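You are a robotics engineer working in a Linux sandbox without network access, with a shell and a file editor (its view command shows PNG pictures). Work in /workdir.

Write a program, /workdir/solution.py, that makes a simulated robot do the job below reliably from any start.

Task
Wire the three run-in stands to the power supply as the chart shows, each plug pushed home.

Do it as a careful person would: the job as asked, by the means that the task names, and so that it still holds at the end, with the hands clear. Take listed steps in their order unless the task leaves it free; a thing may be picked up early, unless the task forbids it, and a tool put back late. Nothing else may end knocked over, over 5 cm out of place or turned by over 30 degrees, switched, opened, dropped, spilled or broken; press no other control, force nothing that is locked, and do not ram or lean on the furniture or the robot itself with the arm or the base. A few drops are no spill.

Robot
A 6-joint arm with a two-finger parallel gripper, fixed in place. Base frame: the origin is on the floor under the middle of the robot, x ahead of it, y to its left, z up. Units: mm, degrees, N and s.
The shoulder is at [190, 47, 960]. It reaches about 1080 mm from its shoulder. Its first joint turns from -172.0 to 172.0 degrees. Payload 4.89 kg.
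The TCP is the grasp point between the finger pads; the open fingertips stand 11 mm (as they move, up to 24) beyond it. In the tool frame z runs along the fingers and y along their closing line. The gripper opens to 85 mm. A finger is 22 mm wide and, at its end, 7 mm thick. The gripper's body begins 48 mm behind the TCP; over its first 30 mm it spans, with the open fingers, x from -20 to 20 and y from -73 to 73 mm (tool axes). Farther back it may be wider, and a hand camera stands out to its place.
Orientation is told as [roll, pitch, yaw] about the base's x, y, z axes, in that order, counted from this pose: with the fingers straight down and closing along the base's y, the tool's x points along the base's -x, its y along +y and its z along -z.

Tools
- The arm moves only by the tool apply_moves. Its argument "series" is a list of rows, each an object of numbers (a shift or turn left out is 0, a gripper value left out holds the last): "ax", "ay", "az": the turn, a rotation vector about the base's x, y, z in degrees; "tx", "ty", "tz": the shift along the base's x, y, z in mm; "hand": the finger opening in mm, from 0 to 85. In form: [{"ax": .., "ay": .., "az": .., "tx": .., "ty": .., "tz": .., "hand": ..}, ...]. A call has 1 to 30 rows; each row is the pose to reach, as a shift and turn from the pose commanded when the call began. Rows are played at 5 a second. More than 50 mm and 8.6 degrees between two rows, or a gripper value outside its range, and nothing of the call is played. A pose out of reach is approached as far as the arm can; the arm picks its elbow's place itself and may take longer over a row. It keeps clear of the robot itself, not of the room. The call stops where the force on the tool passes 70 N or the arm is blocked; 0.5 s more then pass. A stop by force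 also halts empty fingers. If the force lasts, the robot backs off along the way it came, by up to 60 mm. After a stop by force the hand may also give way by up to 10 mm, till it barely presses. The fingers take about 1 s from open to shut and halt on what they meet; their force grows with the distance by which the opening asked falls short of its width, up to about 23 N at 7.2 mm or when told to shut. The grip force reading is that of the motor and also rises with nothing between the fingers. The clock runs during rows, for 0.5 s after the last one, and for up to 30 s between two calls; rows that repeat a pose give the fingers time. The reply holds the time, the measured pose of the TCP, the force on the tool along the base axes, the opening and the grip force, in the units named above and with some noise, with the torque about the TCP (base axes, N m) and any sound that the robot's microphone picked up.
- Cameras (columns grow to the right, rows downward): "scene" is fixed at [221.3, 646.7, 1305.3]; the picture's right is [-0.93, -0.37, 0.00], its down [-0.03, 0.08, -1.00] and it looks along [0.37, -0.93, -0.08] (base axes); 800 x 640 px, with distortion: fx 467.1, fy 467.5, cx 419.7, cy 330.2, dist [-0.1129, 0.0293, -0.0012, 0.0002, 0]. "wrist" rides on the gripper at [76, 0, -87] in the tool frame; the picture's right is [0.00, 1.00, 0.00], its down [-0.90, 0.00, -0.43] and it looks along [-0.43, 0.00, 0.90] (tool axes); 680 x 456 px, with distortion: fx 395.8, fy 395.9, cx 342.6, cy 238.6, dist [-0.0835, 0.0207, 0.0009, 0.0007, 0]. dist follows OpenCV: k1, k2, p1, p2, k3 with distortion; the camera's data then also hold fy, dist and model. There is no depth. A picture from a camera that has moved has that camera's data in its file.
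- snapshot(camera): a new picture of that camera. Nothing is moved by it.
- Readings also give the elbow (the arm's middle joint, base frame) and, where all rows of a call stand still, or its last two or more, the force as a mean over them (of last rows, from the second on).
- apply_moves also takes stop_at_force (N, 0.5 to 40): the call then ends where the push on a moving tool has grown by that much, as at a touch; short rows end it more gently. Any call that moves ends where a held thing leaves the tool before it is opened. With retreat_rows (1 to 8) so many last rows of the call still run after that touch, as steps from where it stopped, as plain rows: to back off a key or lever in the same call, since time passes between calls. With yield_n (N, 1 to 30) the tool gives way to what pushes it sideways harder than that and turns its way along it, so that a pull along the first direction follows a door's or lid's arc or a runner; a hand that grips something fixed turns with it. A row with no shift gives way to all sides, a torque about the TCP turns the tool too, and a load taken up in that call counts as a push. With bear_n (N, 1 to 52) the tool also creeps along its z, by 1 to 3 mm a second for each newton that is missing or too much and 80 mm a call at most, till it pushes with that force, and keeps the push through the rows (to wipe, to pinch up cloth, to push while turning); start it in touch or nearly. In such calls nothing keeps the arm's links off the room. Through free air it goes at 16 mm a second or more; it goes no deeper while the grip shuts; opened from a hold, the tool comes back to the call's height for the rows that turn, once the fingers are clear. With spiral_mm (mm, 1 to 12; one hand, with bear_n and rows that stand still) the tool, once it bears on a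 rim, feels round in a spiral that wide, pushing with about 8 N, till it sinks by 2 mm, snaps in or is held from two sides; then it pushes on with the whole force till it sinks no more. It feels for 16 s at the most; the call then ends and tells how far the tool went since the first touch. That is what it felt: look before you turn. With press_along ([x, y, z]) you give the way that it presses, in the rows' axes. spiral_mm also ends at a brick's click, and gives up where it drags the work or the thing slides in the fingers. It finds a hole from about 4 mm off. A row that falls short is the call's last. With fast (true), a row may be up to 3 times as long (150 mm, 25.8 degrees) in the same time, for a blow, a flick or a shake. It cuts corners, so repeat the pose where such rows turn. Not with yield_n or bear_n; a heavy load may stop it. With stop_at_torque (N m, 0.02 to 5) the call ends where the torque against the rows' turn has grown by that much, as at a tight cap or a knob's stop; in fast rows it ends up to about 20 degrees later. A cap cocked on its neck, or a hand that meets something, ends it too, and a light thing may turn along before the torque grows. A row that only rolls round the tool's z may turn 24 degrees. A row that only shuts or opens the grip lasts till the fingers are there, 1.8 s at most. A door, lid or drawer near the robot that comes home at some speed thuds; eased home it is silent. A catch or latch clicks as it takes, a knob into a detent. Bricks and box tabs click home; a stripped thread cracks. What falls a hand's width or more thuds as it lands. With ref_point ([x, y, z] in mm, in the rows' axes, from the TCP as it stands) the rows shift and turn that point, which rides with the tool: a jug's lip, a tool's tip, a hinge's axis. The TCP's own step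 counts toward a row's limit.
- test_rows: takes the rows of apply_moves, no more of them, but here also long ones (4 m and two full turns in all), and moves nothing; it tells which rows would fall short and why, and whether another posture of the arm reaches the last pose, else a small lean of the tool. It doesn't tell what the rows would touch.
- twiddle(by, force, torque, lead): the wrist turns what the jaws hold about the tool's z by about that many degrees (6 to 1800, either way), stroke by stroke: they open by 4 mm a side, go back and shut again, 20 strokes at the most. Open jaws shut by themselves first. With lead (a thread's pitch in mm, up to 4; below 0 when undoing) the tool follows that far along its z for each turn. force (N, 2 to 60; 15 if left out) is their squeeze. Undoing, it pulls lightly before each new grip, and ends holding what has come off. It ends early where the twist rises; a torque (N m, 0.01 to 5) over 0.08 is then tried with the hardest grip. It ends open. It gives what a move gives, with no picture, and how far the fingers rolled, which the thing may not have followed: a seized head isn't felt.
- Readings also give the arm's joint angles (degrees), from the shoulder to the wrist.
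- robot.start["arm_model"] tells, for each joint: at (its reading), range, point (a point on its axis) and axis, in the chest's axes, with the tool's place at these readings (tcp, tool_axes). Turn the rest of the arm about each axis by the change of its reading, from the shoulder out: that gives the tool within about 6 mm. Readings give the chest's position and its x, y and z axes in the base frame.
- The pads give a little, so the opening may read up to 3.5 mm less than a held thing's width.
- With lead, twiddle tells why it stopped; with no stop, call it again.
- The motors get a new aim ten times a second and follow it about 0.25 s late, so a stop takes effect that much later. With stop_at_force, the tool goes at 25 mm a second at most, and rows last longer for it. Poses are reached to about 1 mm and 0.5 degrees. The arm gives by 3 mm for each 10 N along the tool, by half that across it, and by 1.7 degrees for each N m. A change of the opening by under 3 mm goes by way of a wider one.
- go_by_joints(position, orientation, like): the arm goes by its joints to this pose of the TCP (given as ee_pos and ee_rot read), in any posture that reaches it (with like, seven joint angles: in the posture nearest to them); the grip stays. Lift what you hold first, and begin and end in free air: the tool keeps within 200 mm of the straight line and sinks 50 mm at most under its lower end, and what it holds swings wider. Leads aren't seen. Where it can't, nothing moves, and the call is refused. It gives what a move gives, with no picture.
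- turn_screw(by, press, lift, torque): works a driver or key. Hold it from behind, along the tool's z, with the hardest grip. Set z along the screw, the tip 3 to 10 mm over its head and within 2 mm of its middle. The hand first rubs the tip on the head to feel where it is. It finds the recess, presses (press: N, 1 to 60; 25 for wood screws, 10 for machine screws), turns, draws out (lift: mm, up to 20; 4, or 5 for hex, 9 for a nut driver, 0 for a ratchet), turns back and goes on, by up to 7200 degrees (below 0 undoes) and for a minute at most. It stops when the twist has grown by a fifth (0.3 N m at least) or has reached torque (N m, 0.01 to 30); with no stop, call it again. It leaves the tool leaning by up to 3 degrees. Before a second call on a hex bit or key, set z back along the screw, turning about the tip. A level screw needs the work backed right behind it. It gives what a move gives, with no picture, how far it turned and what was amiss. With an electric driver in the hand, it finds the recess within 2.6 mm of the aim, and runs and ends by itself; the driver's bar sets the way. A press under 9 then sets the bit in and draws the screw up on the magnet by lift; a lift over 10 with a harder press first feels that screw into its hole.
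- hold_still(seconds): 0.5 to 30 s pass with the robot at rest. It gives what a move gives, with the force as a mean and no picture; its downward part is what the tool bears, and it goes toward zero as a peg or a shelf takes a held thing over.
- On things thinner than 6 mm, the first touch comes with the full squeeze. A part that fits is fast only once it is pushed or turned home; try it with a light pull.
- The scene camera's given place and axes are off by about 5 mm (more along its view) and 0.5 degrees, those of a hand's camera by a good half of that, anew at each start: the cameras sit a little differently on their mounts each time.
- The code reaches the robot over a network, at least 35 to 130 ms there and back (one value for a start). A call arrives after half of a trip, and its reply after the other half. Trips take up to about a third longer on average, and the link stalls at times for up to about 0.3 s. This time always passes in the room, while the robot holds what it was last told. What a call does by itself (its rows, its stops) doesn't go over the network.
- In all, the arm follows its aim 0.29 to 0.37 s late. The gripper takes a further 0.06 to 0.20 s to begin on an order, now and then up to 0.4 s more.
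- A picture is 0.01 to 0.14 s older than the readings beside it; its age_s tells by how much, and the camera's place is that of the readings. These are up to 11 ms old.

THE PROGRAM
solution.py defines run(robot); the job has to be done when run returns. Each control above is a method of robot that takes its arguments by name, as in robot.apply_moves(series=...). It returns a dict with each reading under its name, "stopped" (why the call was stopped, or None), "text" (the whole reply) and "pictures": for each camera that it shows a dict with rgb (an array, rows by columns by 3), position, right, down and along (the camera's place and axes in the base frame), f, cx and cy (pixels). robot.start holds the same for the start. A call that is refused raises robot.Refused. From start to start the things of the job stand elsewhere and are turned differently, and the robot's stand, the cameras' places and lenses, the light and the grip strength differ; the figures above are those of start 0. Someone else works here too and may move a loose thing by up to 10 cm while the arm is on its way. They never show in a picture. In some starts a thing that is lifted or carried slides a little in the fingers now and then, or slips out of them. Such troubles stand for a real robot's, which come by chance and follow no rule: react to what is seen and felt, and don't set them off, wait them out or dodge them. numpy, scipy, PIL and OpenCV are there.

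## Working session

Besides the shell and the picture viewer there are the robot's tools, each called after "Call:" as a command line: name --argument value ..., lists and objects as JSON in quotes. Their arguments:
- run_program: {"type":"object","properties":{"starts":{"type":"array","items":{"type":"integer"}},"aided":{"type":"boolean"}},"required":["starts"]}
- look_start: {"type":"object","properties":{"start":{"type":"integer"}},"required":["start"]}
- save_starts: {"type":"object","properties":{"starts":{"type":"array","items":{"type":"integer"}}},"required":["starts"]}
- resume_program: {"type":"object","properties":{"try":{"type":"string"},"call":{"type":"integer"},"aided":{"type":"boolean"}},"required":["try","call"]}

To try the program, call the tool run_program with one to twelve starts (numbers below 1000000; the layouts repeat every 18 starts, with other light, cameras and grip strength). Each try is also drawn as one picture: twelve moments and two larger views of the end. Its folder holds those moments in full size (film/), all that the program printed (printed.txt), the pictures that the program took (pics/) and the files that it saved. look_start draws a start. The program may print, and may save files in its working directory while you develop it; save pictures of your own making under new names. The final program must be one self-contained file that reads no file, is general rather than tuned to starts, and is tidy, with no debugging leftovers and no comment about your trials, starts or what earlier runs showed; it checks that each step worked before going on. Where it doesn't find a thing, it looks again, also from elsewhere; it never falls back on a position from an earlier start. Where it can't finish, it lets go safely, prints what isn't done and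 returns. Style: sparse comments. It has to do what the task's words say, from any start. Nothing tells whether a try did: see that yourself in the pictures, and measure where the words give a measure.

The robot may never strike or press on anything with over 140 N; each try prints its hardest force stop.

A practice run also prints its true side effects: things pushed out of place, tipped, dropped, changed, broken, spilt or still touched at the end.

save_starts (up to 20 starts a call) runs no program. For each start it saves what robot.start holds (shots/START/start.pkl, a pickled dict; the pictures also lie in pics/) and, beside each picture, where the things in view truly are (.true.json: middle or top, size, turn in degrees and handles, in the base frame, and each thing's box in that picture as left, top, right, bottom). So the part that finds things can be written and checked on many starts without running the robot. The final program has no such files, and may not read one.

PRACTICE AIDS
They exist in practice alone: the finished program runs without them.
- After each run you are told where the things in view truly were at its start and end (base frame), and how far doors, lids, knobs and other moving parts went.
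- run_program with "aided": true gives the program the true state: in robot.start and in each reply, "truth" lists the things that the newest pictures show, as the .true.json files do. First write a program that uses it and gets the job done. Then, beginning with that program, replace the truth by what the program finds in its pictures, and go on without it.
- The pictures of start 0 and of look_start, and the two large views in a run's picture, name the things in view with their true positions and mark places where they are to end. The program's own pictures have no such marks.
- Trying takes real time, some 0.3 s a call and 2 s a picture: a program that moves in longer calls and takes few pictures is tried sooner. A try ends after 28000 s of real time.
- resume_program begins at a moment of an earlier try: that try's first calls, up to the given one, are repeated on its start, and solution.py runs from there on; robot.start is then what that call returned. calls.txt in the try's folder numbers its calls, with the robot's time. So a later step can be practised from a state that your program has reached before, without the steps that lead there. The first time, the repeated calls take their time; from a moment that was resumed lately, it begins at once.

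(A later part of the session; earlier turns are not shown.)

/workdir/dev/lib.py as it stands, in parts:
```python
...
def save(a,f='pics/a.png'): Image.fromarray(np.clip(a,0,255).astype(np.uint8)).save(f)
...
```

Call:
run_program --starts '[3600,3601,3602,3603,3604,3605,3608,3610,3614]'

```text
start 3600: the program ran to its end; ended at 366 s after 192 calls; force stops 0; side effects: none; picture: runs/021_start3600/film.png
truly, at the start (base frame, mm): red lead middle [485.0, -545.0, 751.0]; red plug middle [464.0, -296.0, 754.0], turned 4.0 degrees; red plug middle [499.0, -794.0, 754.0], turned -176.0 degrees; white lead middle [557.0, -430.0, 751.0]; white plug middle [550.0, -181.0, 754.0], turned 1.0 degrees; black lead middle [574.0, -523.0, 752.0]; black plug middle [576.0, -270.0, 754.0], turned -4.0 degrees; black plug middle [539.0, -768.0, 754.0], turned 176.0 degrees
truly, at the end (base frame, mm): red lead middle [576.0, -411.0, 767.0]; red plug middle [685.0, -250.0, 784.0], turned -98.0 degrees; red plug middle [685.0, -568.0, 784.0], turned 12.0 degrees; white lead middle [562.0, -494.0, 764.0]; white plug middle [685.0, -370.0, 785.0], turned -112.0 degrees; white plug middle [685.0, -614.0, 784.0], turned 84.0 degrees; black lead middle [558.0, -621.0, 765.0]; black plug middle [685.0, -522.0, 785.0], turned -110.0 degrees; black plug middle [684.0, -725.0, 785.0], turned 78.0 degrees; run-in chart middle [889.0, -501.0, 902.0], turned -90.0 degrees
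All plugs are home.

start 3601: the program ran to its end; ended at 586 s after 350 calls; force stops 0; side effects: none; picture: runs/021_start3601/film.png
truly, at the start (base frame, mm): red lead middle [402.0, -454.0, 751.0]; red plug middle [419.0, -205.0, 754.0], turned -4.0 degrees; white lead middle [521.0, -460.0, 752.0]; white plug middle [514.0, -216.0, 754.0], turned -1.0 degrees; black lead middle [533.0, -334.0, 751.0]; black plug middle [493.0, -88.0, 754.0], turned 8.0 degrees; black plug middle [564.0, -581.0, 754.0], turned -172.0 degrees
truly, at the end (base frame, mm): red lead middle [526.0, -308.0, 766.0]; red plug middle [635.0, -150.0, 784.0], turned -119.0 degrees; red plug middle [634.0, -468.0, 784.0], turned 84.0 degrees; white lead middle [513.0, -396.0, 764.0]; white plug middle [635.0, -270.0, 785.0], turned -101.0 degrees; white plug middle [635.0, -514.0, 784.0], turned -83.0 degrees; black lead middle [507.0, -526.0, 762.0]; black plug middle [634.0, -422.0, 784.0], turned 95.0 degrees; black plug middle [635.0, -625.0, 784.0], turned 85.0 degrees; run-in chart middle [838.0, -400.0, 902.0], turned -90.0 degrees
All plugs are home.

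start 3602: the program ran to its end; ended at 372 s after 194 calls; force stops 0; side effects: none; picture: runs/021_start3602/film.png
truly, at the start (base frame, mm): red lead middle [356.0, -367.0, 751.0]; red plug middle [344.0, -118.0, 754.0], turned 2.0 degrees; red plug middle [361.0, -617.0, 754.0], turned -178.0 degrees; white lead middle [452.0, -349.0, 751.0]; white plug middle [429.0, -101.0, 754.0], turned 5.0 degrees; white plug middle [467.0, -599.0, 754.0], turned -176.0 degrees; black lead middle [502.0, -449.0, 751.0]; black plug middle [499.0, -200.0, 754.0], turned 0.0 degrees; black plug middle [498.0, -699.0, 754.0], turned 180.0 degrees
truly, at the end (base frame, mm): red lead middle [476.0, -310.0, 768.0]; red plug middle [585.0, -150.0, 785.0], turned -100.0 degrees; red plug middle [584.0, -468.0, 784.0], turned -64.0 degrees; white lead middle [462.0, -395.0, 765.0]; white plug middle [585.0, -270.0, 785.0], turned -117.0 degrees; white plug middle [585.0, -514.0, 784.0], turned -27.0 degrees; black lead middle [457.0, -526.0, 764.0]; black plug middle [585.0, -421.0, 784.0], turned -102.0 degrees; black plug middle [585.0, -625.0, 784.0], turned -84.0 degrees; run-in chart middle [788.0, -400.0, 902.0], turned -90.0 degrees
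All plugs are home.

start 3603: the program ran to its end; ended at 371 s after 190 calls; force stops 0; side effects: none; picture: runs/021_start3603/film.png
truly, at the start (base frame, mm): red lead middle [405.0, -458.0, 751.0]; red plug middle [391.0, -209.0, 754.0], turned 3.0 degrees; red plug middle [412.0, -708.0, 754.0], turned -178.0 degrees; white lead middle [485.0, -426.0, 751.0]; white plug middle [505.0, -178.0, 754.0], turned -5.0 degrees; white plug middle [457.0, -675.0, 754.0], turned 174.0 degrees; black lead middle [545.0, -405.0, 751.0]; black plug middle [546.0, -156.0, 754.0], turned -1.0 degrees
truly, at the end (base frame, mm): red lead middle [525.0, -360.0, 768.0]; red plug middle [635.0, -200.0, 785.0], turned -97.0 degrees; red plug middle [634.0, -518.0, 784.0], turned -63.0 degrees; white lead middle [512.0, -445.0, 765.0]; white plug middle [635.0, -320.0, 785.0], turned -106.0 degrees; white plug middle [635.0, -564.0, 784.0], turned 72.0 degrees; black lead middle [507.0, -574.0, 765.0]; black plug middle [635.0, -471.0, 785.0], turned -103.0 degrees; black plug middle [635.0, -675.0, 784.0], turned -79.0 degrees; run-in chart middle [838.0, -450.0, 902.0], turned -90.0 degrees
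All plugs are home.

start 3604: the program ran to its end; ended at 515 s after 302 calls; force stops 0; side effects: none; picture: runs/021_start3604/film.png
truly, at the start (base frame, mm): red lead middle [341.0, -456.0, 751.0]; red plug middle [350.0, -206.0, 754.0], turned -3.0 degrees; red plug middle [324.0, -705.0, 754.0], turned 177.0 degrees; white lead middle [381.0, -504.0, 751.0]; white plug middle [382.0, -255.0, 754.0], turned -1.0 degrees; white plug middle [373.0, -754.0, 754.0], turned 179.0 degrees; black lead middle [527.0, -483.0, 751.0]; black plug middle [519.0, -234.0, 754.0], turned 1.0 degrees; black plug middle [528.0, -733.0, 754.0], turned -179.0 degrees; run-in chart middle [738.0, -500.0, 902.0], turned -90.0 degrees
truly, at the end (base frame, mm): red lead middle [426.0, -410.0, 766.0]; red plug middle [534.0, -250.0, 785.0], turned -145.0 degrees; red plug middle [535.0, -568.0, 784.0], turned 77.0 degrees; white lead middle [412.0, -491.0, 763.0]; white plug middle [535.0, -370.0, 784.0], turned -105.0 degrees; white plug middle [535.0, -614.0, 784.0], turned -80.0 degrees; black lead middle [407.0, -625.0, 765.0]; black plug middle [535.0, -522.0, 784.0], turned -94.0 degrees; black plug middle [534.0, -725.0, 784.0], turned -84.0 degrees; run-in chart middle [738.0, -500.0, 902.0], turned -90.0 degrees
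The black plug did not get into 3.0 V this time.
All plugs are home.

start 3605: the program ran to its end; ended at 376 s after 192 calls; force stops 0; side effects: none; picture: runs/021_start3605/film.png
truly, at the start (base frame, mm): red lead middle [481.0, -371.0, 751.0]; red plug middle [477.0, -121.0, 754.0], turned 0.0 degrees; red plug middle [477.0, -621.0, 754.0], turned 180.0 degrees; white lead middle [540.0, -425.0, 751.0]; white plug middle [558.0, -176.0, 754.0], turned -5.0 degrees; white plug middle [515.0, -674.0, 754.0], turned 175.0 degrees; black lead middle [627.0, -421.0, 751.0]; black plug middle [651.0, -173.0, 754.0], turned -6.0 degrees; black plug middle [595.0, -669.0, 754.0], turned 173.0 degrees
truly, at the end (base frame, mm): red lead middle [576.0, -311.0, 768.0]; red plug middle [685.0, -150.0, 785.0], turned -97.0 degrees; red plug middle [685.0, -468.0, 784.0], turned -84.0 degrees; white lead middle [562.0, -395.0, 765.0]; white plug middle [685.0, -270.0, 785.0], turned -99.0 degrees; white plug middle [685.0, -514.0, 784.0], turned -78.0 degrees; black lead middle [557.0, -524.0, 764.0]; black plug middle [684.0, -421.0, 785.0], turned -117.0 degrees; black plug middle [685.0, -625.0, 784.0], turned -73.0 degrees; run-in chart middle [888.0, -400.0, 902.0], turned -90.0 degrees
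All plugs are home.

start 3608: the program ran to its end; ended at 353 s after 193 calls; force stops 0; side effects: none; picture: runs/021_start3608/film.png
truly, at the start (base frame, mm): red lead middle [480.0, -515.0, 751.0]; red plug middle [446.0, -268.0, 754.0], turned 7.0 degrees; red plug middle [507.0, -764.0, 754.0], turned -174.0 degrees; white lead middle [508.0, -433.0, 751.0]; white plug middle [518.0, -184.0, 754.0], turned -3.0 degrees; white plug middle [489.0, -681.0, 754.0], turned -180.0 degrees; black lead middle [650.0, -420.0, 751.0]; black plug middle [659.0, -171.0, 754.0], turned -3.0 degrees; black plug middle [634.0, -669.0, 754.0], turned 177.0 degrees
truly, at the end (base frame, mm): red lead middle [576.0, -361.0, 766.0]; red plug middle [685.0, -200.0, 784.0], turned -103.0 degrees; red plug middle [685.0, -518.0, 784.0], turned -36.0 degrees; white lead middle [562.0, -442.0, 766.0]; white plug middle [685.0, -320.0, 784.0], turned -97.0 degrees; white plug middle [685.0, -564.0, 784.0], turned -64.0 degrees; black lead middle [557.0, -575.0, 764.0]; black plug middle [685.0, -472.0, 785.0], turned -105.0 degrees; black plug middle [684.0, -675.0, 785.0], turned -77.0 degrees; run-in chart middle [888.0, -450.0, 902.0], turned -90.0 degrees
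All plugs are home.

start 3610: the program ran to its end; ended at 360 s after 193 calls; force stops 0; side effects: none; picture: runs/021_start3610/film.png
truly, at the start (base frame, mm): red lead middle [367.0, -566.0, 751.0]; red plug middle [333.0, -319.0, 754.0], turned 7.0 degrees; red plug middle [393.0, -815.0, 754.0], turned -173.0 degrees; white lead middle [440.0, -531.0, 751.0]; white plug middle [425.0, -282.0, 754.0], turned 3.0 degrees; white plug middle [447.0, -781.0, 754.0], turned -178.0 degrees; black lead middle [552.0, -501.0, 751.0]; black plug middle [548.0, -251.0, 754.0], turned 0.0 degrees; black plug middle [548.0, -751.0, 754.0], turned 180.0 degrees
truly, at the end (base frame, mm): red lead middle [476.0, -411.0, 768.0]; red plug middle [585.0, -250.0, 785.0], turned -97.0 degrees; red plug middle [585.0, -568.0, 784.0], turned 51.0 degrees; white lead middle [462.0, -494.0, 765.0]; white plug middle [585.0, -369.0, 784.0], turned -95.0 degrees; white plug middle [585.0, -614.0, 784.0], turned -69.0 degrees; black lead middle [458.0, -626.0, 763.0]; black plug middle [584.0, -522.0, 785.0], turned -125.0 degrees; black plug middle [585.0, -725.0, 784.0], turned 86.0 degrees; run-in chart middle [788.0, -500.0, 902.0], turned -90.0 degrees
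All plugs are home.

start 3614: the program ran to its end; ended at 689 s after 387 calls; force stops 0; side effects: none; picture: runs/021_start3614/film.png
truly, at the start (base frame, mm): red lead middle [397.0, -403.0, 751.0]; red plug middle [404.0, -154.0, 754.0], turned -2.0 degrees; red plug middle [384.0, -653.0, 754.0], turned 177.0 degrees; white lead middle [622.0, -343.0, 751.0]; white plug middle [623.0, -93.0, 754.0], turned -1.0 degrees; white plug middle [613.0, -593.0, 754.0], turned 179.0 degrees; black lead middle [518.0, -398.0, 751.0]; black plug middle [461.0, -155.0, 754.0], turned 13.0 degrees; black plug middle [567.0, -643.0, 754.0], turned -168.0 degrees
truly, at the end (base frame, mm): red lead middle [526.0, -259.0, 768.0]; red plug middle [635.0, -100.0, 784.0], turned -92.0 degrees; red plug middle [635.0, -418.0, 784.0], turned -73.0 degrees; white lead middle [513.0, -345.0, 763.0]; white plug middle [635.0, -220.0, 784.0], turned 98.0 degrees; white plug middle [635.0, -464.0, 784.0], turned -87.0 degrees; black lead middle [507.0, -476.0, 765.0]; black plug middle [635.0, -372.0, 784.0], turned -93.0 degrees; black plug middle [635.0, -575.0, 784.0], turned -86.0 degrees; run-in chart middle [838.0, -350.0, 902.0], turned -90.0 degrees
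A lead slipped out of the fingers.
The black plug did not get into C this time.
All plugs are home.
```

Call:
run_program --starts '[3606,3607,3609,3611,3612,3613,3615,3616,3617]'

```text
start 3606: the program ran to its end; ended at 403 s after 222 calls; force stops 0; side effects: none; picture: runs/022_start3606/film.png
truly, at the start (base frame, mm): red lead middle [484.0, 313.0, 751.0]; red plug middle [235.0, 310.0, 754.0], turned 90.0 degrees; red plug middle [734.0, 308.0, 754.0], turned -91.0 degrees; white lead middle [547.0, 459.0, 752.0]; white plug middle [307.0, 518.0, 754.0], turned -101.0 degrees; white plug middle [786.0, 387.0, 754.0], turned 76.0 degrees; black lead middle [523.0, 460.0, 751.0]; black plug middle [273.0, 450.0, 754.0], turned 86.0 degrees; black plug middle [770.0, 468.0, 754.0], turned -92.0 degrees
truly, at the end (base frame, mm): red lead middle [460.0, 426.0, 767.0]; red plug middle [300.0, 535.0, 785.0], turned -9.0 degrees; red plug middle [618.0, 535.0, 784.0], turned 8.0 degrees; white lead middle [545.0, 412.0, 764.0]; white plug middle [420.0, 535.0, 784.0], turned -5.0 degrees; white plug middle [664.0, 535.0, 784.0], turned 170.0 degrees; black lead middle [675.0, 407.0, 764.0]; black plug middle [572.0, 535.0, 784.0], turned -6.0 degrees; black plug middle [775.0, 535.0, 784.0], turned 17.0 degrees; run-in chart middle [550.0, 738.0, 902.0], turned 0.0 degrees
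All plugs are home.

start 3607: the program ran to its end; ended at 345 s after 190 calls; force stops 0; side effects: none; picture: runs/022_start3607/film.png
truly, at the start (base frame, mm): red lead middle [536.0, -279.0, 754.0]; red plug middle [485.0, -35.0, 754.0], turned 12.0 degrees; red plug middle [591.0, -523.0, 754.0], turned -168.0 degrees; white lead middle [471.0, -418.0, 751.0]; white plug middle [527.0, -175.0, 754.0], turned -14.0 degrees; white plug middle [407.0, -660.0, 754.0], turned 166.0 degrees; black lead middle [548.0, -397.0, 751.0]; black plug middle [576.0, -149.0, 754.0], turned -7.0 degrees; black plug middle [512.0, -644.0, 754.0], turned 172.0 degrees
truly, at the end (base frame, mm): red lead middle [525.0, -259.0, 769.0]; red plug middle [635.0, -100.0, 785.0], turned -101.0 degrees; red plug middle [635.0, -418.0, 784.0], turned -82.0 degrees; white lead middle [512.0, -345.0, 764.0]; white plug middle [635.0, -220.0, 785.0], turned -136.0 degrees; white plug middle [635.0, -464.0, 784.0], turned -60.0 degrees; black lead middle [507.0, -476.0, 764.0]; black plug middle [635.0, -372.0, 783.0], turned -80.0 degrees; black plug middle [635.0, -575.0, 784.0], turned -57.0 degrees; run-in chart middle [838.0, -350.0, 902.0], turned -90.0 degrees
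All plugs are home.

start 3609: the program ran to its end; ended at 366 s after 191 calls; force stops 0; side effects: none; picture: runs/022_start3609/film.png
truly, at the start (base frame, mm): red lead middle [464.0, -444.0, 751.0]; red plug middle [451.0, -196.0, 754.0], turned 7.0 degrees; white lead middle [497.0, -519.0, 752.0]; white plug middle [426.0, -284.0, 754.0], turned 24.0 degrees; black lead middle [607.0, -398.0, 751.0]; black plug middle [620.0, -149.0, 754.0], turned -4.0 degrees; black plug middle [586.0, -648.0, 754.0], turned 176.0 degrees
truly, at the end (base frame, mm): red lead middle [576.0, -361.0, 768.0]; red plug middle [684.0, -200.0, 785.0], turned -108.0 degrees; red plug middle [685.0, -518.0, 784.0], turned -89.0 degrees; white lead middle [562.0, -445.0, 765.0]; white plug middle [685.0, -320.0, 785.0], turned -98.0 degrees; white plug middle [685.0, -564.0, 784.0], turned -76.0 degrees; black lead middle [557.0, -574.0, 764.0]; black plug middle [684.0, -471.0, 785.0], turned -109.0 degrees; black plug middle [685.0, -675.0, 784.0], turned -89.0 degrees; run-in chart middle [888.0, -395.0, 902.0], turned -90.0 degrees
All plugs are home.

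start 3611: the program ran to its end; ended at 360 s after 195 calls; force stops 0; side effects: none; picture: runs/022_start3611/film.png
truly, at the start (base frame, mm): red lead middle [497.0, -419.0, 751.0]; red plug middle [462.0, -171.0, 754.0], turned 7.0 degrees; red plug middle [525.0, -667.0, 754.0], turned -173.0 degrees; white lead middle [608.0, -323.0, 751.0]; white plug middle [565.0, -77.0, 754.0], turned 10.0 degrees; white plug middle [644.0, -570.0, 754.0], turned -171.0 degrees; black lead middle [618.0, -374.0, 752.0]; black plug middle [646.0, -126.0, 754.0], turned 173.0 degrees; black plug middle [583.0, -621.0, 754.0], turned -8.0 degrees
truly, at the end (base frame, mm): red lead middle [576.0, -261.0, 767.0]; red plug middle [685.0, -100.0, 784.0], turned -86.0 degrees; red plug middle [685.0, -418.0, 784.0], turned -91.0 degrees; white lead middle [563.0, -343.0, 764.0]; white plug middle [684.0, -219.0, 785.0], turned -102.0 degrees; white plug middle [685.0, -464.0, 784.0], turned -87.0 degrees; black lead middle [557.0, -475.0, 765.0]; black plug middle [685.0, -372.0, 785.0], turned 98.0 degrees; black plug middle [684.0, -575.0, 785.0], turned -78.0 degrees; run-in chart middle [888.0, -350.0, 902.0], turned -90.0 degrees
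All plugs are home.

start 3612: the program ran to its end; ended at 375 s after 198 calls; force stops 0; side effects: none; picture: runs/022_start3612/film.png
truly, at the start (base frame, mm): red lead middle [418.0, -403.0, 751.0]; red plug middle [395.0, -154.0, 754.0], turned 5.0 degrees; red plug middle [433.0, -652.0, 754.0], turned -176.0 degrees; white lead middle [503.0, -422.0, 751.0]; white plug middle [510.0, -174.0, 754.0], turned 0.0 degrees; white plug middle [499.0, -673.0, 754.0], turned -177.0 degrees; black lead middle [506.0, -449.0, 752.0]; black plug middle [455.0, -206.0, 754.0], turned -173.0 degrees; black plug middle [557.0, -693.0, 754.0], turned 12.0 degrees
truly, at the end (base frame, mm): red lead middle [526.0, -312.0, 768.0]; red plug middle [635.0, -150.0, 785.0], turned -101.0 degrees; red plug middle [634.0, -468.0, 784.0], turned -56.0 degrees; white lead middle [512.0, -395.0, 765.0]; white plug middle [634.0, -270.0, 785.0], turned -123.0 degrees; white plug middle [635.0, -514.0, 784.0], turned -19.0 degrees; black lead middle [507.0, -526.0, 765.0]; black plug middle [634.0, -422.0, 785.0], turned -100.0 degrees; black plug middle [635.0, -625.0, 784.0], turned -74.0 degrees; run-in chart middle [838.0, -400.0, 902.0], turned -90.0 degrees
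All plugs are home.

start 3613: the program ran to its end; ended at 411 s after 214 calls; force stops 0; side effects: none; picture: runs/022_start3613/film.png
truly, at the start (base frame, mm): red lead middle [466.0, -483.0, 751.0]; red plug middle [494.0, -235.0, 754.0], turned -7.0 degrees; red plug middle [430.0, -731.0, 754.0], turned 172.0 degrees; white lead middle [609.0, -558.0, 752.0]; white plug middle [568.0, -317.0, 754.0], turned 7.0 degrees; white plug middle [675.0, -793.0, 754.0], turned -164.0 degrees; black lead middle [615.0, -468.0, 752.0]; black plug middle [601.0, -222.0, 754.0], turned -173.0 degrees; black plug middle [617.0, -716.0, 754.0], turned -2.0 degrees
truly, at the end (base frame, mm): red lead middle [576.0, -410.0, 768.0]; red plug middle [685.0, -250.0, 784.0], turned -97.0 degrees; red plug middle [685.0, -568.0, 784.0], turned -79.0 degrees; white lead middle [562.0, -495.0, 765.0]; white plug middle [685.0, -370.0, 785.0], turned -121.0 degrees; white plug middle [684.0, -614.0, 785.0], turned -60.0 degrees; black lead middle [557.0, -621.0, 764.0]; black plug middle [685.0, -522.0, 784.0], turned -92.0 degrees; black plug middle [685.0, -725.0, 784.0], turned 81.0 degrees; run-in chart middle [888.0, -500.0, 902.0], turned -90.0 degrees
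All plugs are home.

start 3615: the program ran to its end; ended at 461 s after 240 calls; force stops 0; side effects: none; picture: runs/022_start3615/film.png
truly, at the start (base frame, mm): red lead middle [643.0, -155.0, 751.0]; red plug middle [459.0, 16.0, 754.0], turned 37.0 degrees; red plug middle [831.0, -321.0, 754.0], turned -133.0 degrees; white lead middle [631.0, -134.0, 751.0]; white plug middle [505.0, 79.0, 754.0], turned 31.0 degrees; white plug middle [757.0, -350.0, 754.0], turned 36.0 degrees; black lead middle [750.0, -26.0, 751.0]; black plug middle [569.0, 145.0, 754.0], turned 46.0 degrees; black plug middle [927.0, -204.0, 754.0], turned -135.0 degrees
truly, at the end (base frame, mm): red lead middle [635.0, -29.0, 766.0]; red plug middle [590.0, 166.0, 785.0], turned -76.0 degrees; red plug middle [815.0, -59.0, 784.0], turned -34.0 degrees; white lead middle [704.0, -99.0, 764.0]; white plug middle [675.0, 81.0, 785.0], turned -54.0 degrees; white plug middle [847.0, -92.0, 784.0], turned -24.0 degrees; black lead middle [752.0, -163.0, 764.0]; black plug middle [782.0, -27.0, 784.0], turned -50.0 degrees; black plug middle [926.0, -170.0, 784.0], turned -43.0 degrees; run-in chart middle [911.0, 133.0, 902.0], turned -45.0 degrees
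The black plug did not get into C this time.
All plugs are home.

start 3616: the program ran to its end; ended at 350 s after 191 calls; force stops 0; side effects: none; picture: runs/022_start3616/film.png
truly, at the start (base frame, mm): red lead middle [397.0, -605.0, 751.0]; red plug middle [400.0, -355.0, 754.0], turned -1.0 degrees; red plug middle [386.0, -855.0, 754.0], turned 178.0 degrees; white lead middle [478.0, -580.0, 751.0]; white plug middle [505.0, -332.0, 754.0], turned -7.0 degrees; white plug middle [443.0, -827.0, 754.0], turned 173.0 degrees; black lead middle [597.0, -576.0, 751.0]; black plug middle [597.0, -327.0, 754.0], turned -1.0 degrees; black plug middle [590.0, -826.0, 754.0], turned 179.0 degrees
truly, at the end (base frame, mm): red lead middle [526.0, -460.0, 768.0]; red plug middle [635.0, -300.0, 785.0], turned -96.0 degrees; red plug middle [635.0, -618.0, 784.0], turned -78.0 degrees; white lead middle [512.0, -544.0, 764.0]; white plug middle [635.0, -420.0, 785.0], turned -113.0 degrees; white plug middle [635.0, -664.0, 784.0], turned -46.0 degrees; black lead middle [508.0, -676.0, 763.0]; black plug middle [635.0, -572.0, 784.0], turned -119.0 degrees; black plug middle [635.0, -775.0, 784.0], turned 87.0 degrees; run-in chart middle [838.0, -550.0, 902.0], turned -90.0 degrees
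All plugs are home.

start 3617: the program ran to its end; ended at 349 s after 191 calls; force stops 0; side effects: none; picture: runs/022_start3617/film.png
truly, at the start (base frame, mm): red lead middle [382.0, -525.0, 751.0]; red plug middle [376.0, -275.0, 754.0], turned 1.0 degrees; white lead middle [434.0, -501.0, 751.0]; white plug middle [428.0, -252.0, 754.0], turned 1.0 degrees; white plug middle [432.0, -751.0, 754.0], turned -180.0 degrees; black lead middle [544.0, -607.0, 751.0]; black plug middle [548.0, -357.0, 754.0], turned -2.0 degrees
truly, at the end (base frame, mm): red lead middle [476.0, -461.0, 768.0]; red plug middle [585.0, -300.0, 785.0], turned -98.0 degrees; red plug middle [585.0, -618.0, 784.0], turned 37.0 degrees; white lead middle [462.0, -545.0, 766.0]; white plug middle [585.0, -420.0, 785.0], turned -104.0 degrees; white plug middle [585.0, -664.0, 784.0], turned -72.0 degrees; black lead middle [457.0, -675.0, 765.0]; black plug middle [585.0, -572.0, 785.0], turned -97.0 degrees; black plug middle [585.0, -775.0, 784.0], turned -87.0 degrees; run-in chart middle [788.0, -550.0, 902.0], turned -90.0 degrees
All plugs are home.
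```

View /workdir/runs/021_start3614/film.png

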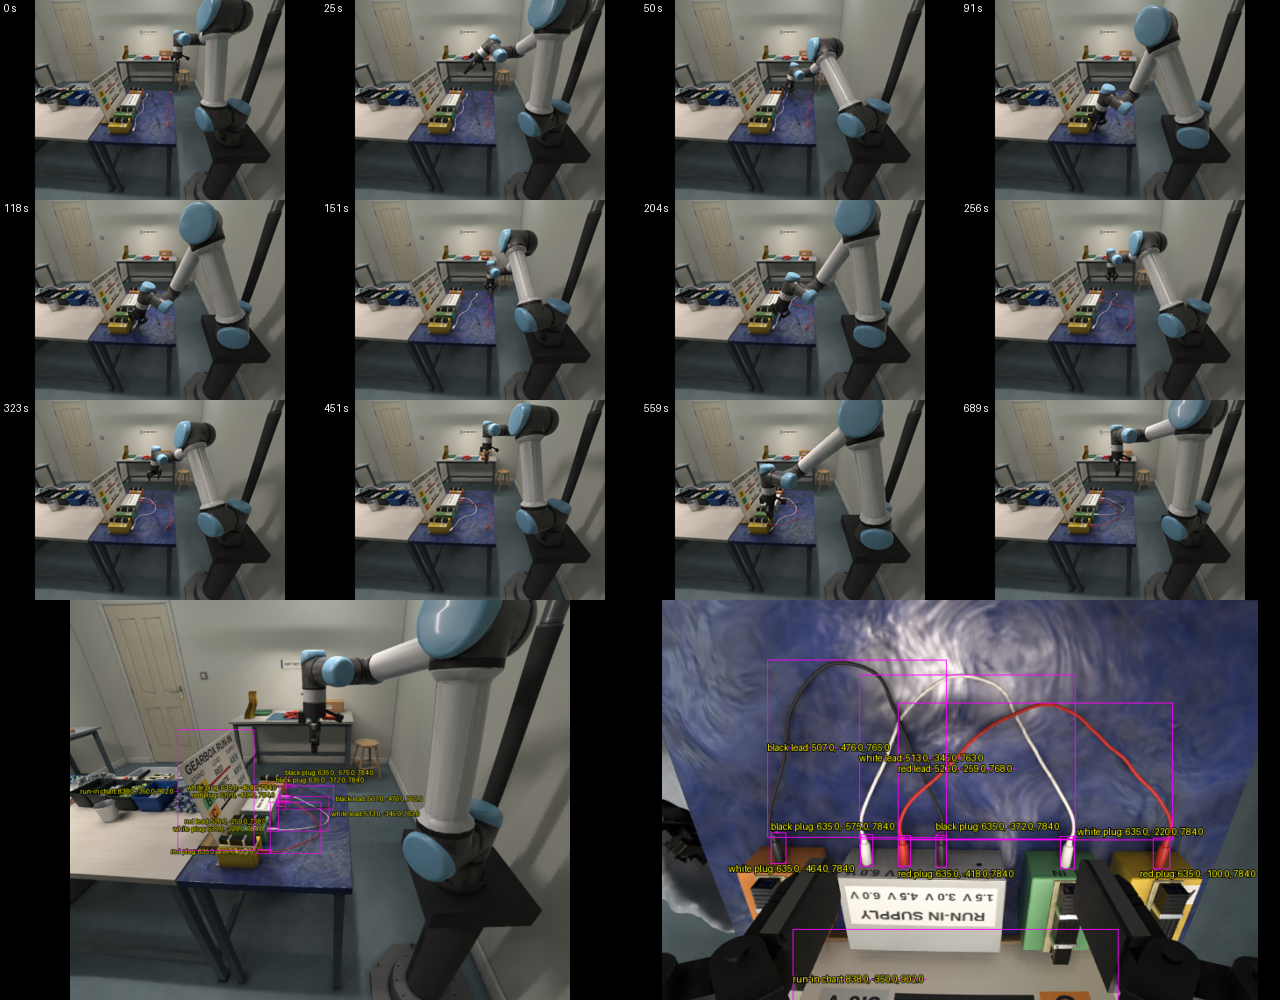

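```bash
cd /workdir; cmp solution.py dev/final_v2.py && echo same; ls runs/022_start3609 runs/022_start3609/pics | head -50; ls shots | head -30; grep -h -A3 -i "chart" shots/9/pics/*scene*.true.json 2>/dev/null | head -20; cat src/12_chart.py; cat dev/show.py
```

```text
same
runs/022_start3609:
calls.txt
film
film.png
pics
printed.txt
solution.py

runs/022_start3609/pics:
000_scene.json
000_scene.png
000_wrist.json
000_wrist.png
003_wrist.json
003_wrist.png
006_wrist.json
006_wrist.png
008_wrist.json
008_wrist.png
011_wrist.json
011_wrist.png
013_wrist.json
013_wrist.png
016_wrist.json
016_wrist.png
018_wrist.json
018_wrist.png
021_wrist.json
021_wrist.png
023_wrist.json
023_wrist.png
026_wrist.json
026_wrist.png
028_wrist.json
028_wrist.png
030_wrist.json
030_wrist.png
033_wrist.json
033_wrist.png
035_wrist.json
035_wrist.png
048_wrist.json
048_wrist.png
058_wrist.json
058_wrist.png
060_wrist.json
060_wrist.png
063_wrist.json
063_wrist.png
065_wrist.json
0
1
10
11
12
13
14
15
16
17
2
3
4
5
6
7
8
9


def read_labels(view, bench, sockets):
    """The figures printed over the supply's outlets, as small pictures."""
    patch = grid([0], np.arange(20.5, -5.5, -0.4), np.arange(27.5, 13, -0.4))[0] @ bench.axes.T
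    return [view.sample(sockets[name] + patch)[0].mean(-1) for name in OUTLETS]


def find_chart(view, bench):
    """The middles of the chart's three coloured fields, top to bottom."""
    wall = grid([155], np.arange(-250, 450, 2), np.arange(50, 290, 2))[0]
    wall[..., 0] += CHART_LEAN * wall[..., 2]
    wall = bench.world(wall)
    rgb, seen = view.sample(wall)
    fields = []
    for paint in STANDS.values():
        blobs, count = ndimage.label(ndimage.binary_fill_holes(paints(rgb)[paint] & seen))
        sizes = np.bincount(blobs.ravel())
        fields.append([wall[blobs == k].mean(0) for k in range(1, count + 1) if 300 < sizes[k] < 1500])
    for a, b, c in itertools.product(*fields):
        if np.linalg.norm((a + c) / 2 - b) < 8 and 65 < a[2] - c[2] < 140 and np.linalg.norm((a - c)[:2]) < 45:
            return [view.hit(p, bench.world([0, 0, z]), UP) for p, z in zip((a, b, c), CHART_ROWS)]
    return None


def read_chart(view, bench, labels):
    """Which lead each socket takes; None if the chart can't be read for sure."""
    fields = find_chart(view, bench)
    if fields is None:
        return None

    def print_at(row, yaw, right, up):
        spots = grid([0], -np.asarray(right), up)[0] + [0, 0, CHART_ROWS[row] - CHART_ROWS[1]]
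        spots[..., 0] = CHART_LEAN * spots[..., 2]
        return view.sample(np.mean(fields, 0) + spots @ turn(yaw).T)[0]

    def likeness(yaw):
        cells = [print_at(row, yaw, np.arange(226, 306, 0.75), np.arange(24, -24, -0.75)) for row in range(3)]
        return np.array([[cv2.matchTemplate(cell.mean(-1), label, cv2.TM_CCOEFF_NORMED).max() for label in labels]
                         for cell in cells])

    yaw = max(bench.yaw + np.arange(-36, 37, 1.5), key=lambda yaw: likeness(yaw).max(1).sum())
    wiring = {}
    for row, (stand, match) in enumerate(zip(STANDS, likeness(yaw))):
        second, first = np.sort(match)[-2:]
        bar = np.median(print_at(row, yaw, np.arange(55, 130, 5), [-13, -12, -11]), (0, 1))
        paper = np.median(print_at(row, yaw, np.arange(45, 75, 5), [4, 8, 12]), (0, 1))
        shade = bar / paper
        lead = 'red' if shade[0] > 1.6 * shade[1] and shade[0] > 0.5 else 'white' if shade.mean() > 0.7 else 'black'
        if first < 0.75 or first - second < 0.03:
            return None
        wiring[stand] = wiring[OUTLETS[match.argmax()]] = lead
    return wiring if sorted(wiring.values()) == sorted(2 * LEADS) else None
from lib import *
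# show.py run n1 n2 ... : montage of pictures (gamma lifted), true plugs marked
r=Run(sys.argv[1]); ims=[]
for n in map(int,sys.argv[2:]):
    v=r.view(n); b=r.bench(n); a=np.ascontiguousarray(np.uint8(255*(np.clip(v.rgb,0,255)/255)**.7))
    for t in r.pics[n]['truth']:
        cv2.circle(a,tuple(int(x) for x in v.project(b.world(t[1]))),2,(0,255,0),-1)
    cv2.putText(a,str(n),(4,20),0,.7,(255,255,0),2); ims.append(a)
ims+= [ims[0]*0]*(len(ims)%2)
save(np.vstack([np.hstack(ims[i:i+2]) for i in range(0,len(ims),2)]))
```

View /workdir/runs/022_start3609/film.png

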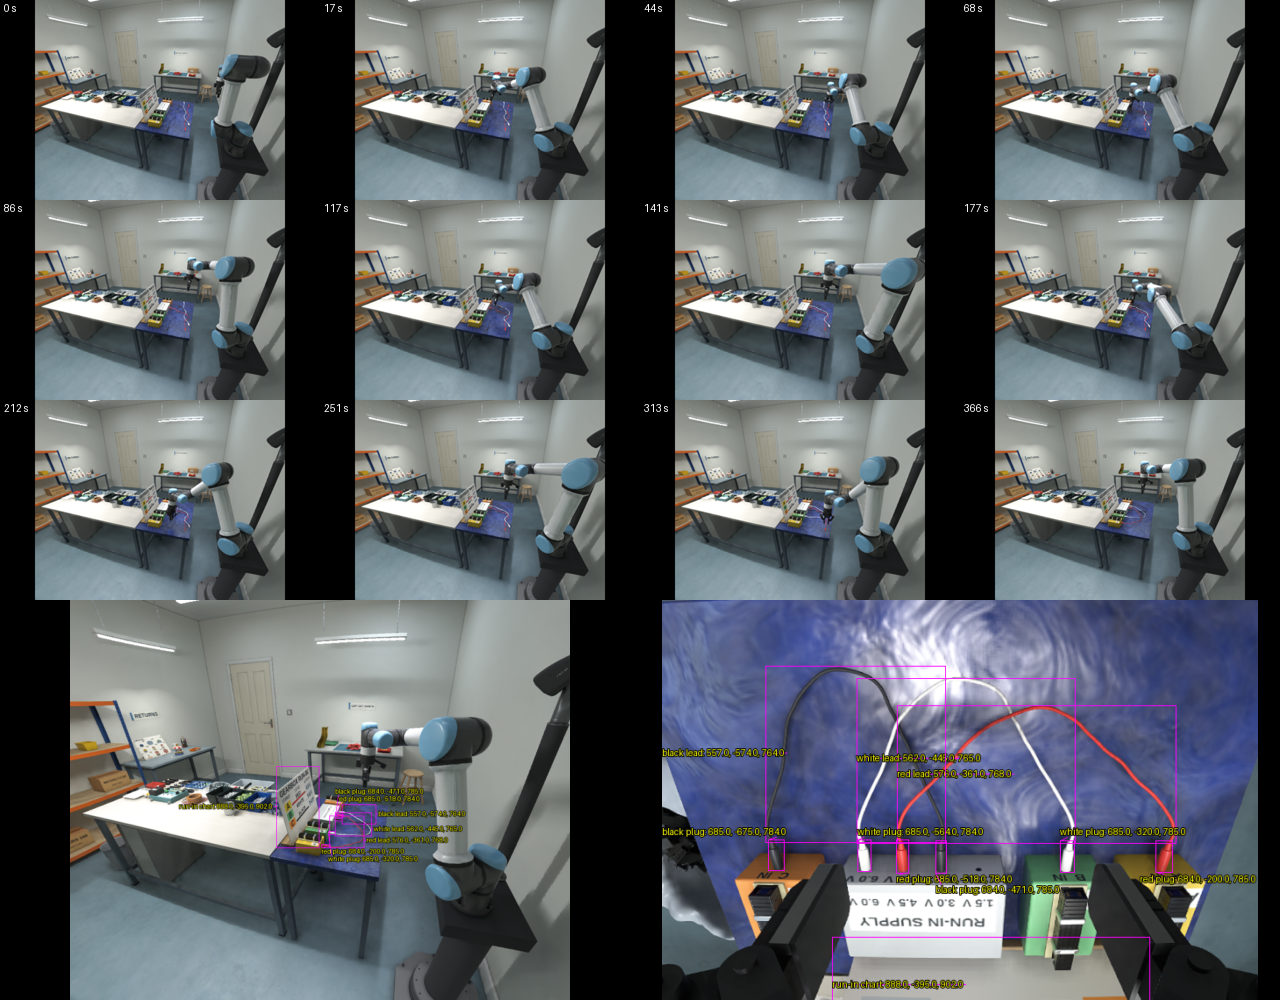

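```bash
cd /workdir; ls runs/022_start3609/film; head -36 runs/022_start3609/calls.txt | cut -c1-110; python - <<'EOF'
from PIL import Image
import glob
fs=sorted(glob.glob('/workdir/runs/022_start3609/film/*.png'))
print(Image.open(fs[0]).size)
a=Image.open('/workdir/runs/022_start3609/pics/023_wrist.png').convert('RGB')
out=Image.new('RGB',(1320,900))
out.paste(a,(0,0))
out.paste(Image.open('/workdir/runs/022_start3609/pics/026_wrist.png').convert('RGB'),(660,0))
for i,k in enumerate((0,2,11)):
    im=Image.open(fs[k]).convert('RGB'); w,h=im.size
    out.paste(im.crop((int(.38*w),int(.40*h),int(.66*w),int(.75*h))).resize((440,440)),(440*i,458))
out.save('/workdir/pics/a.png')
EOF
```

```text
00_0s.png
01_17s.png
02_44s.png
03_68s.png
04_86s.png
05_117s.png
06_141s.png
07_177s.png
08_212s.png
09_251s.png
10_313s.png
11_366s.png
1 1.1 s apply_moves
2 5.0 s apply_moves
3 5.0 s snapshot
4 7.8 s apply_moves
5 7.8 s snapshot
6 9.4 s apply_moves
7 9.5 s snapshot
8 11.9 s apply_moves
9 11.9 s snapshot
10 14.5 s apply_moves
11 14.6 s snapshot
12 17.1 s apply_moves
13 17.2 s snapshot
14 19.8 s apply_moves
15 19.8 s snapshot
16 22.6 s apply_moves
17 22.6 s snapshot
18 25.5 s apply_moves
19 25.5 s snapshot
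20 28.7 s apply_moves
21 28.7 s snapshot
22 31.0 s apply_moves
23 31.1 s snapshot
24 33.4 s apply_moves
25 33.5 s snapshot
26 37.3 s apply_moves
27 37.4 s snapshot
28 39.6 s apply_moves
29 39.6 s snapshot
30 41.1 s apply_moves
31 44.2 s apply_moves
32 45.9 s apply_moves
33 47.7 s apply_moves
34 49.2 s apply_moves
35 52.1 s apply_moves
36 62.0 s apply_moves
(640, 400)
```

View /workdir/pics/a.png

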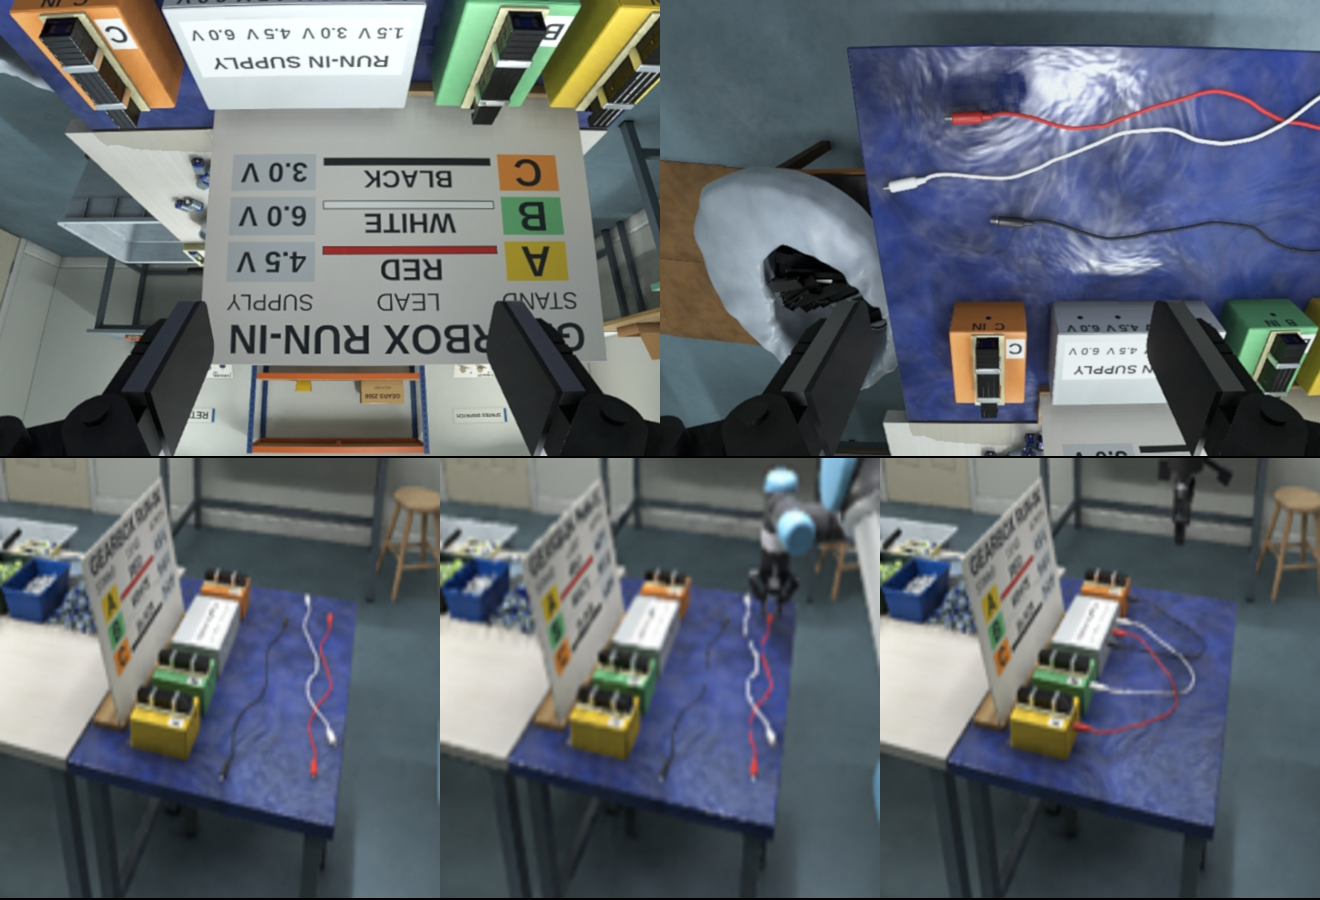

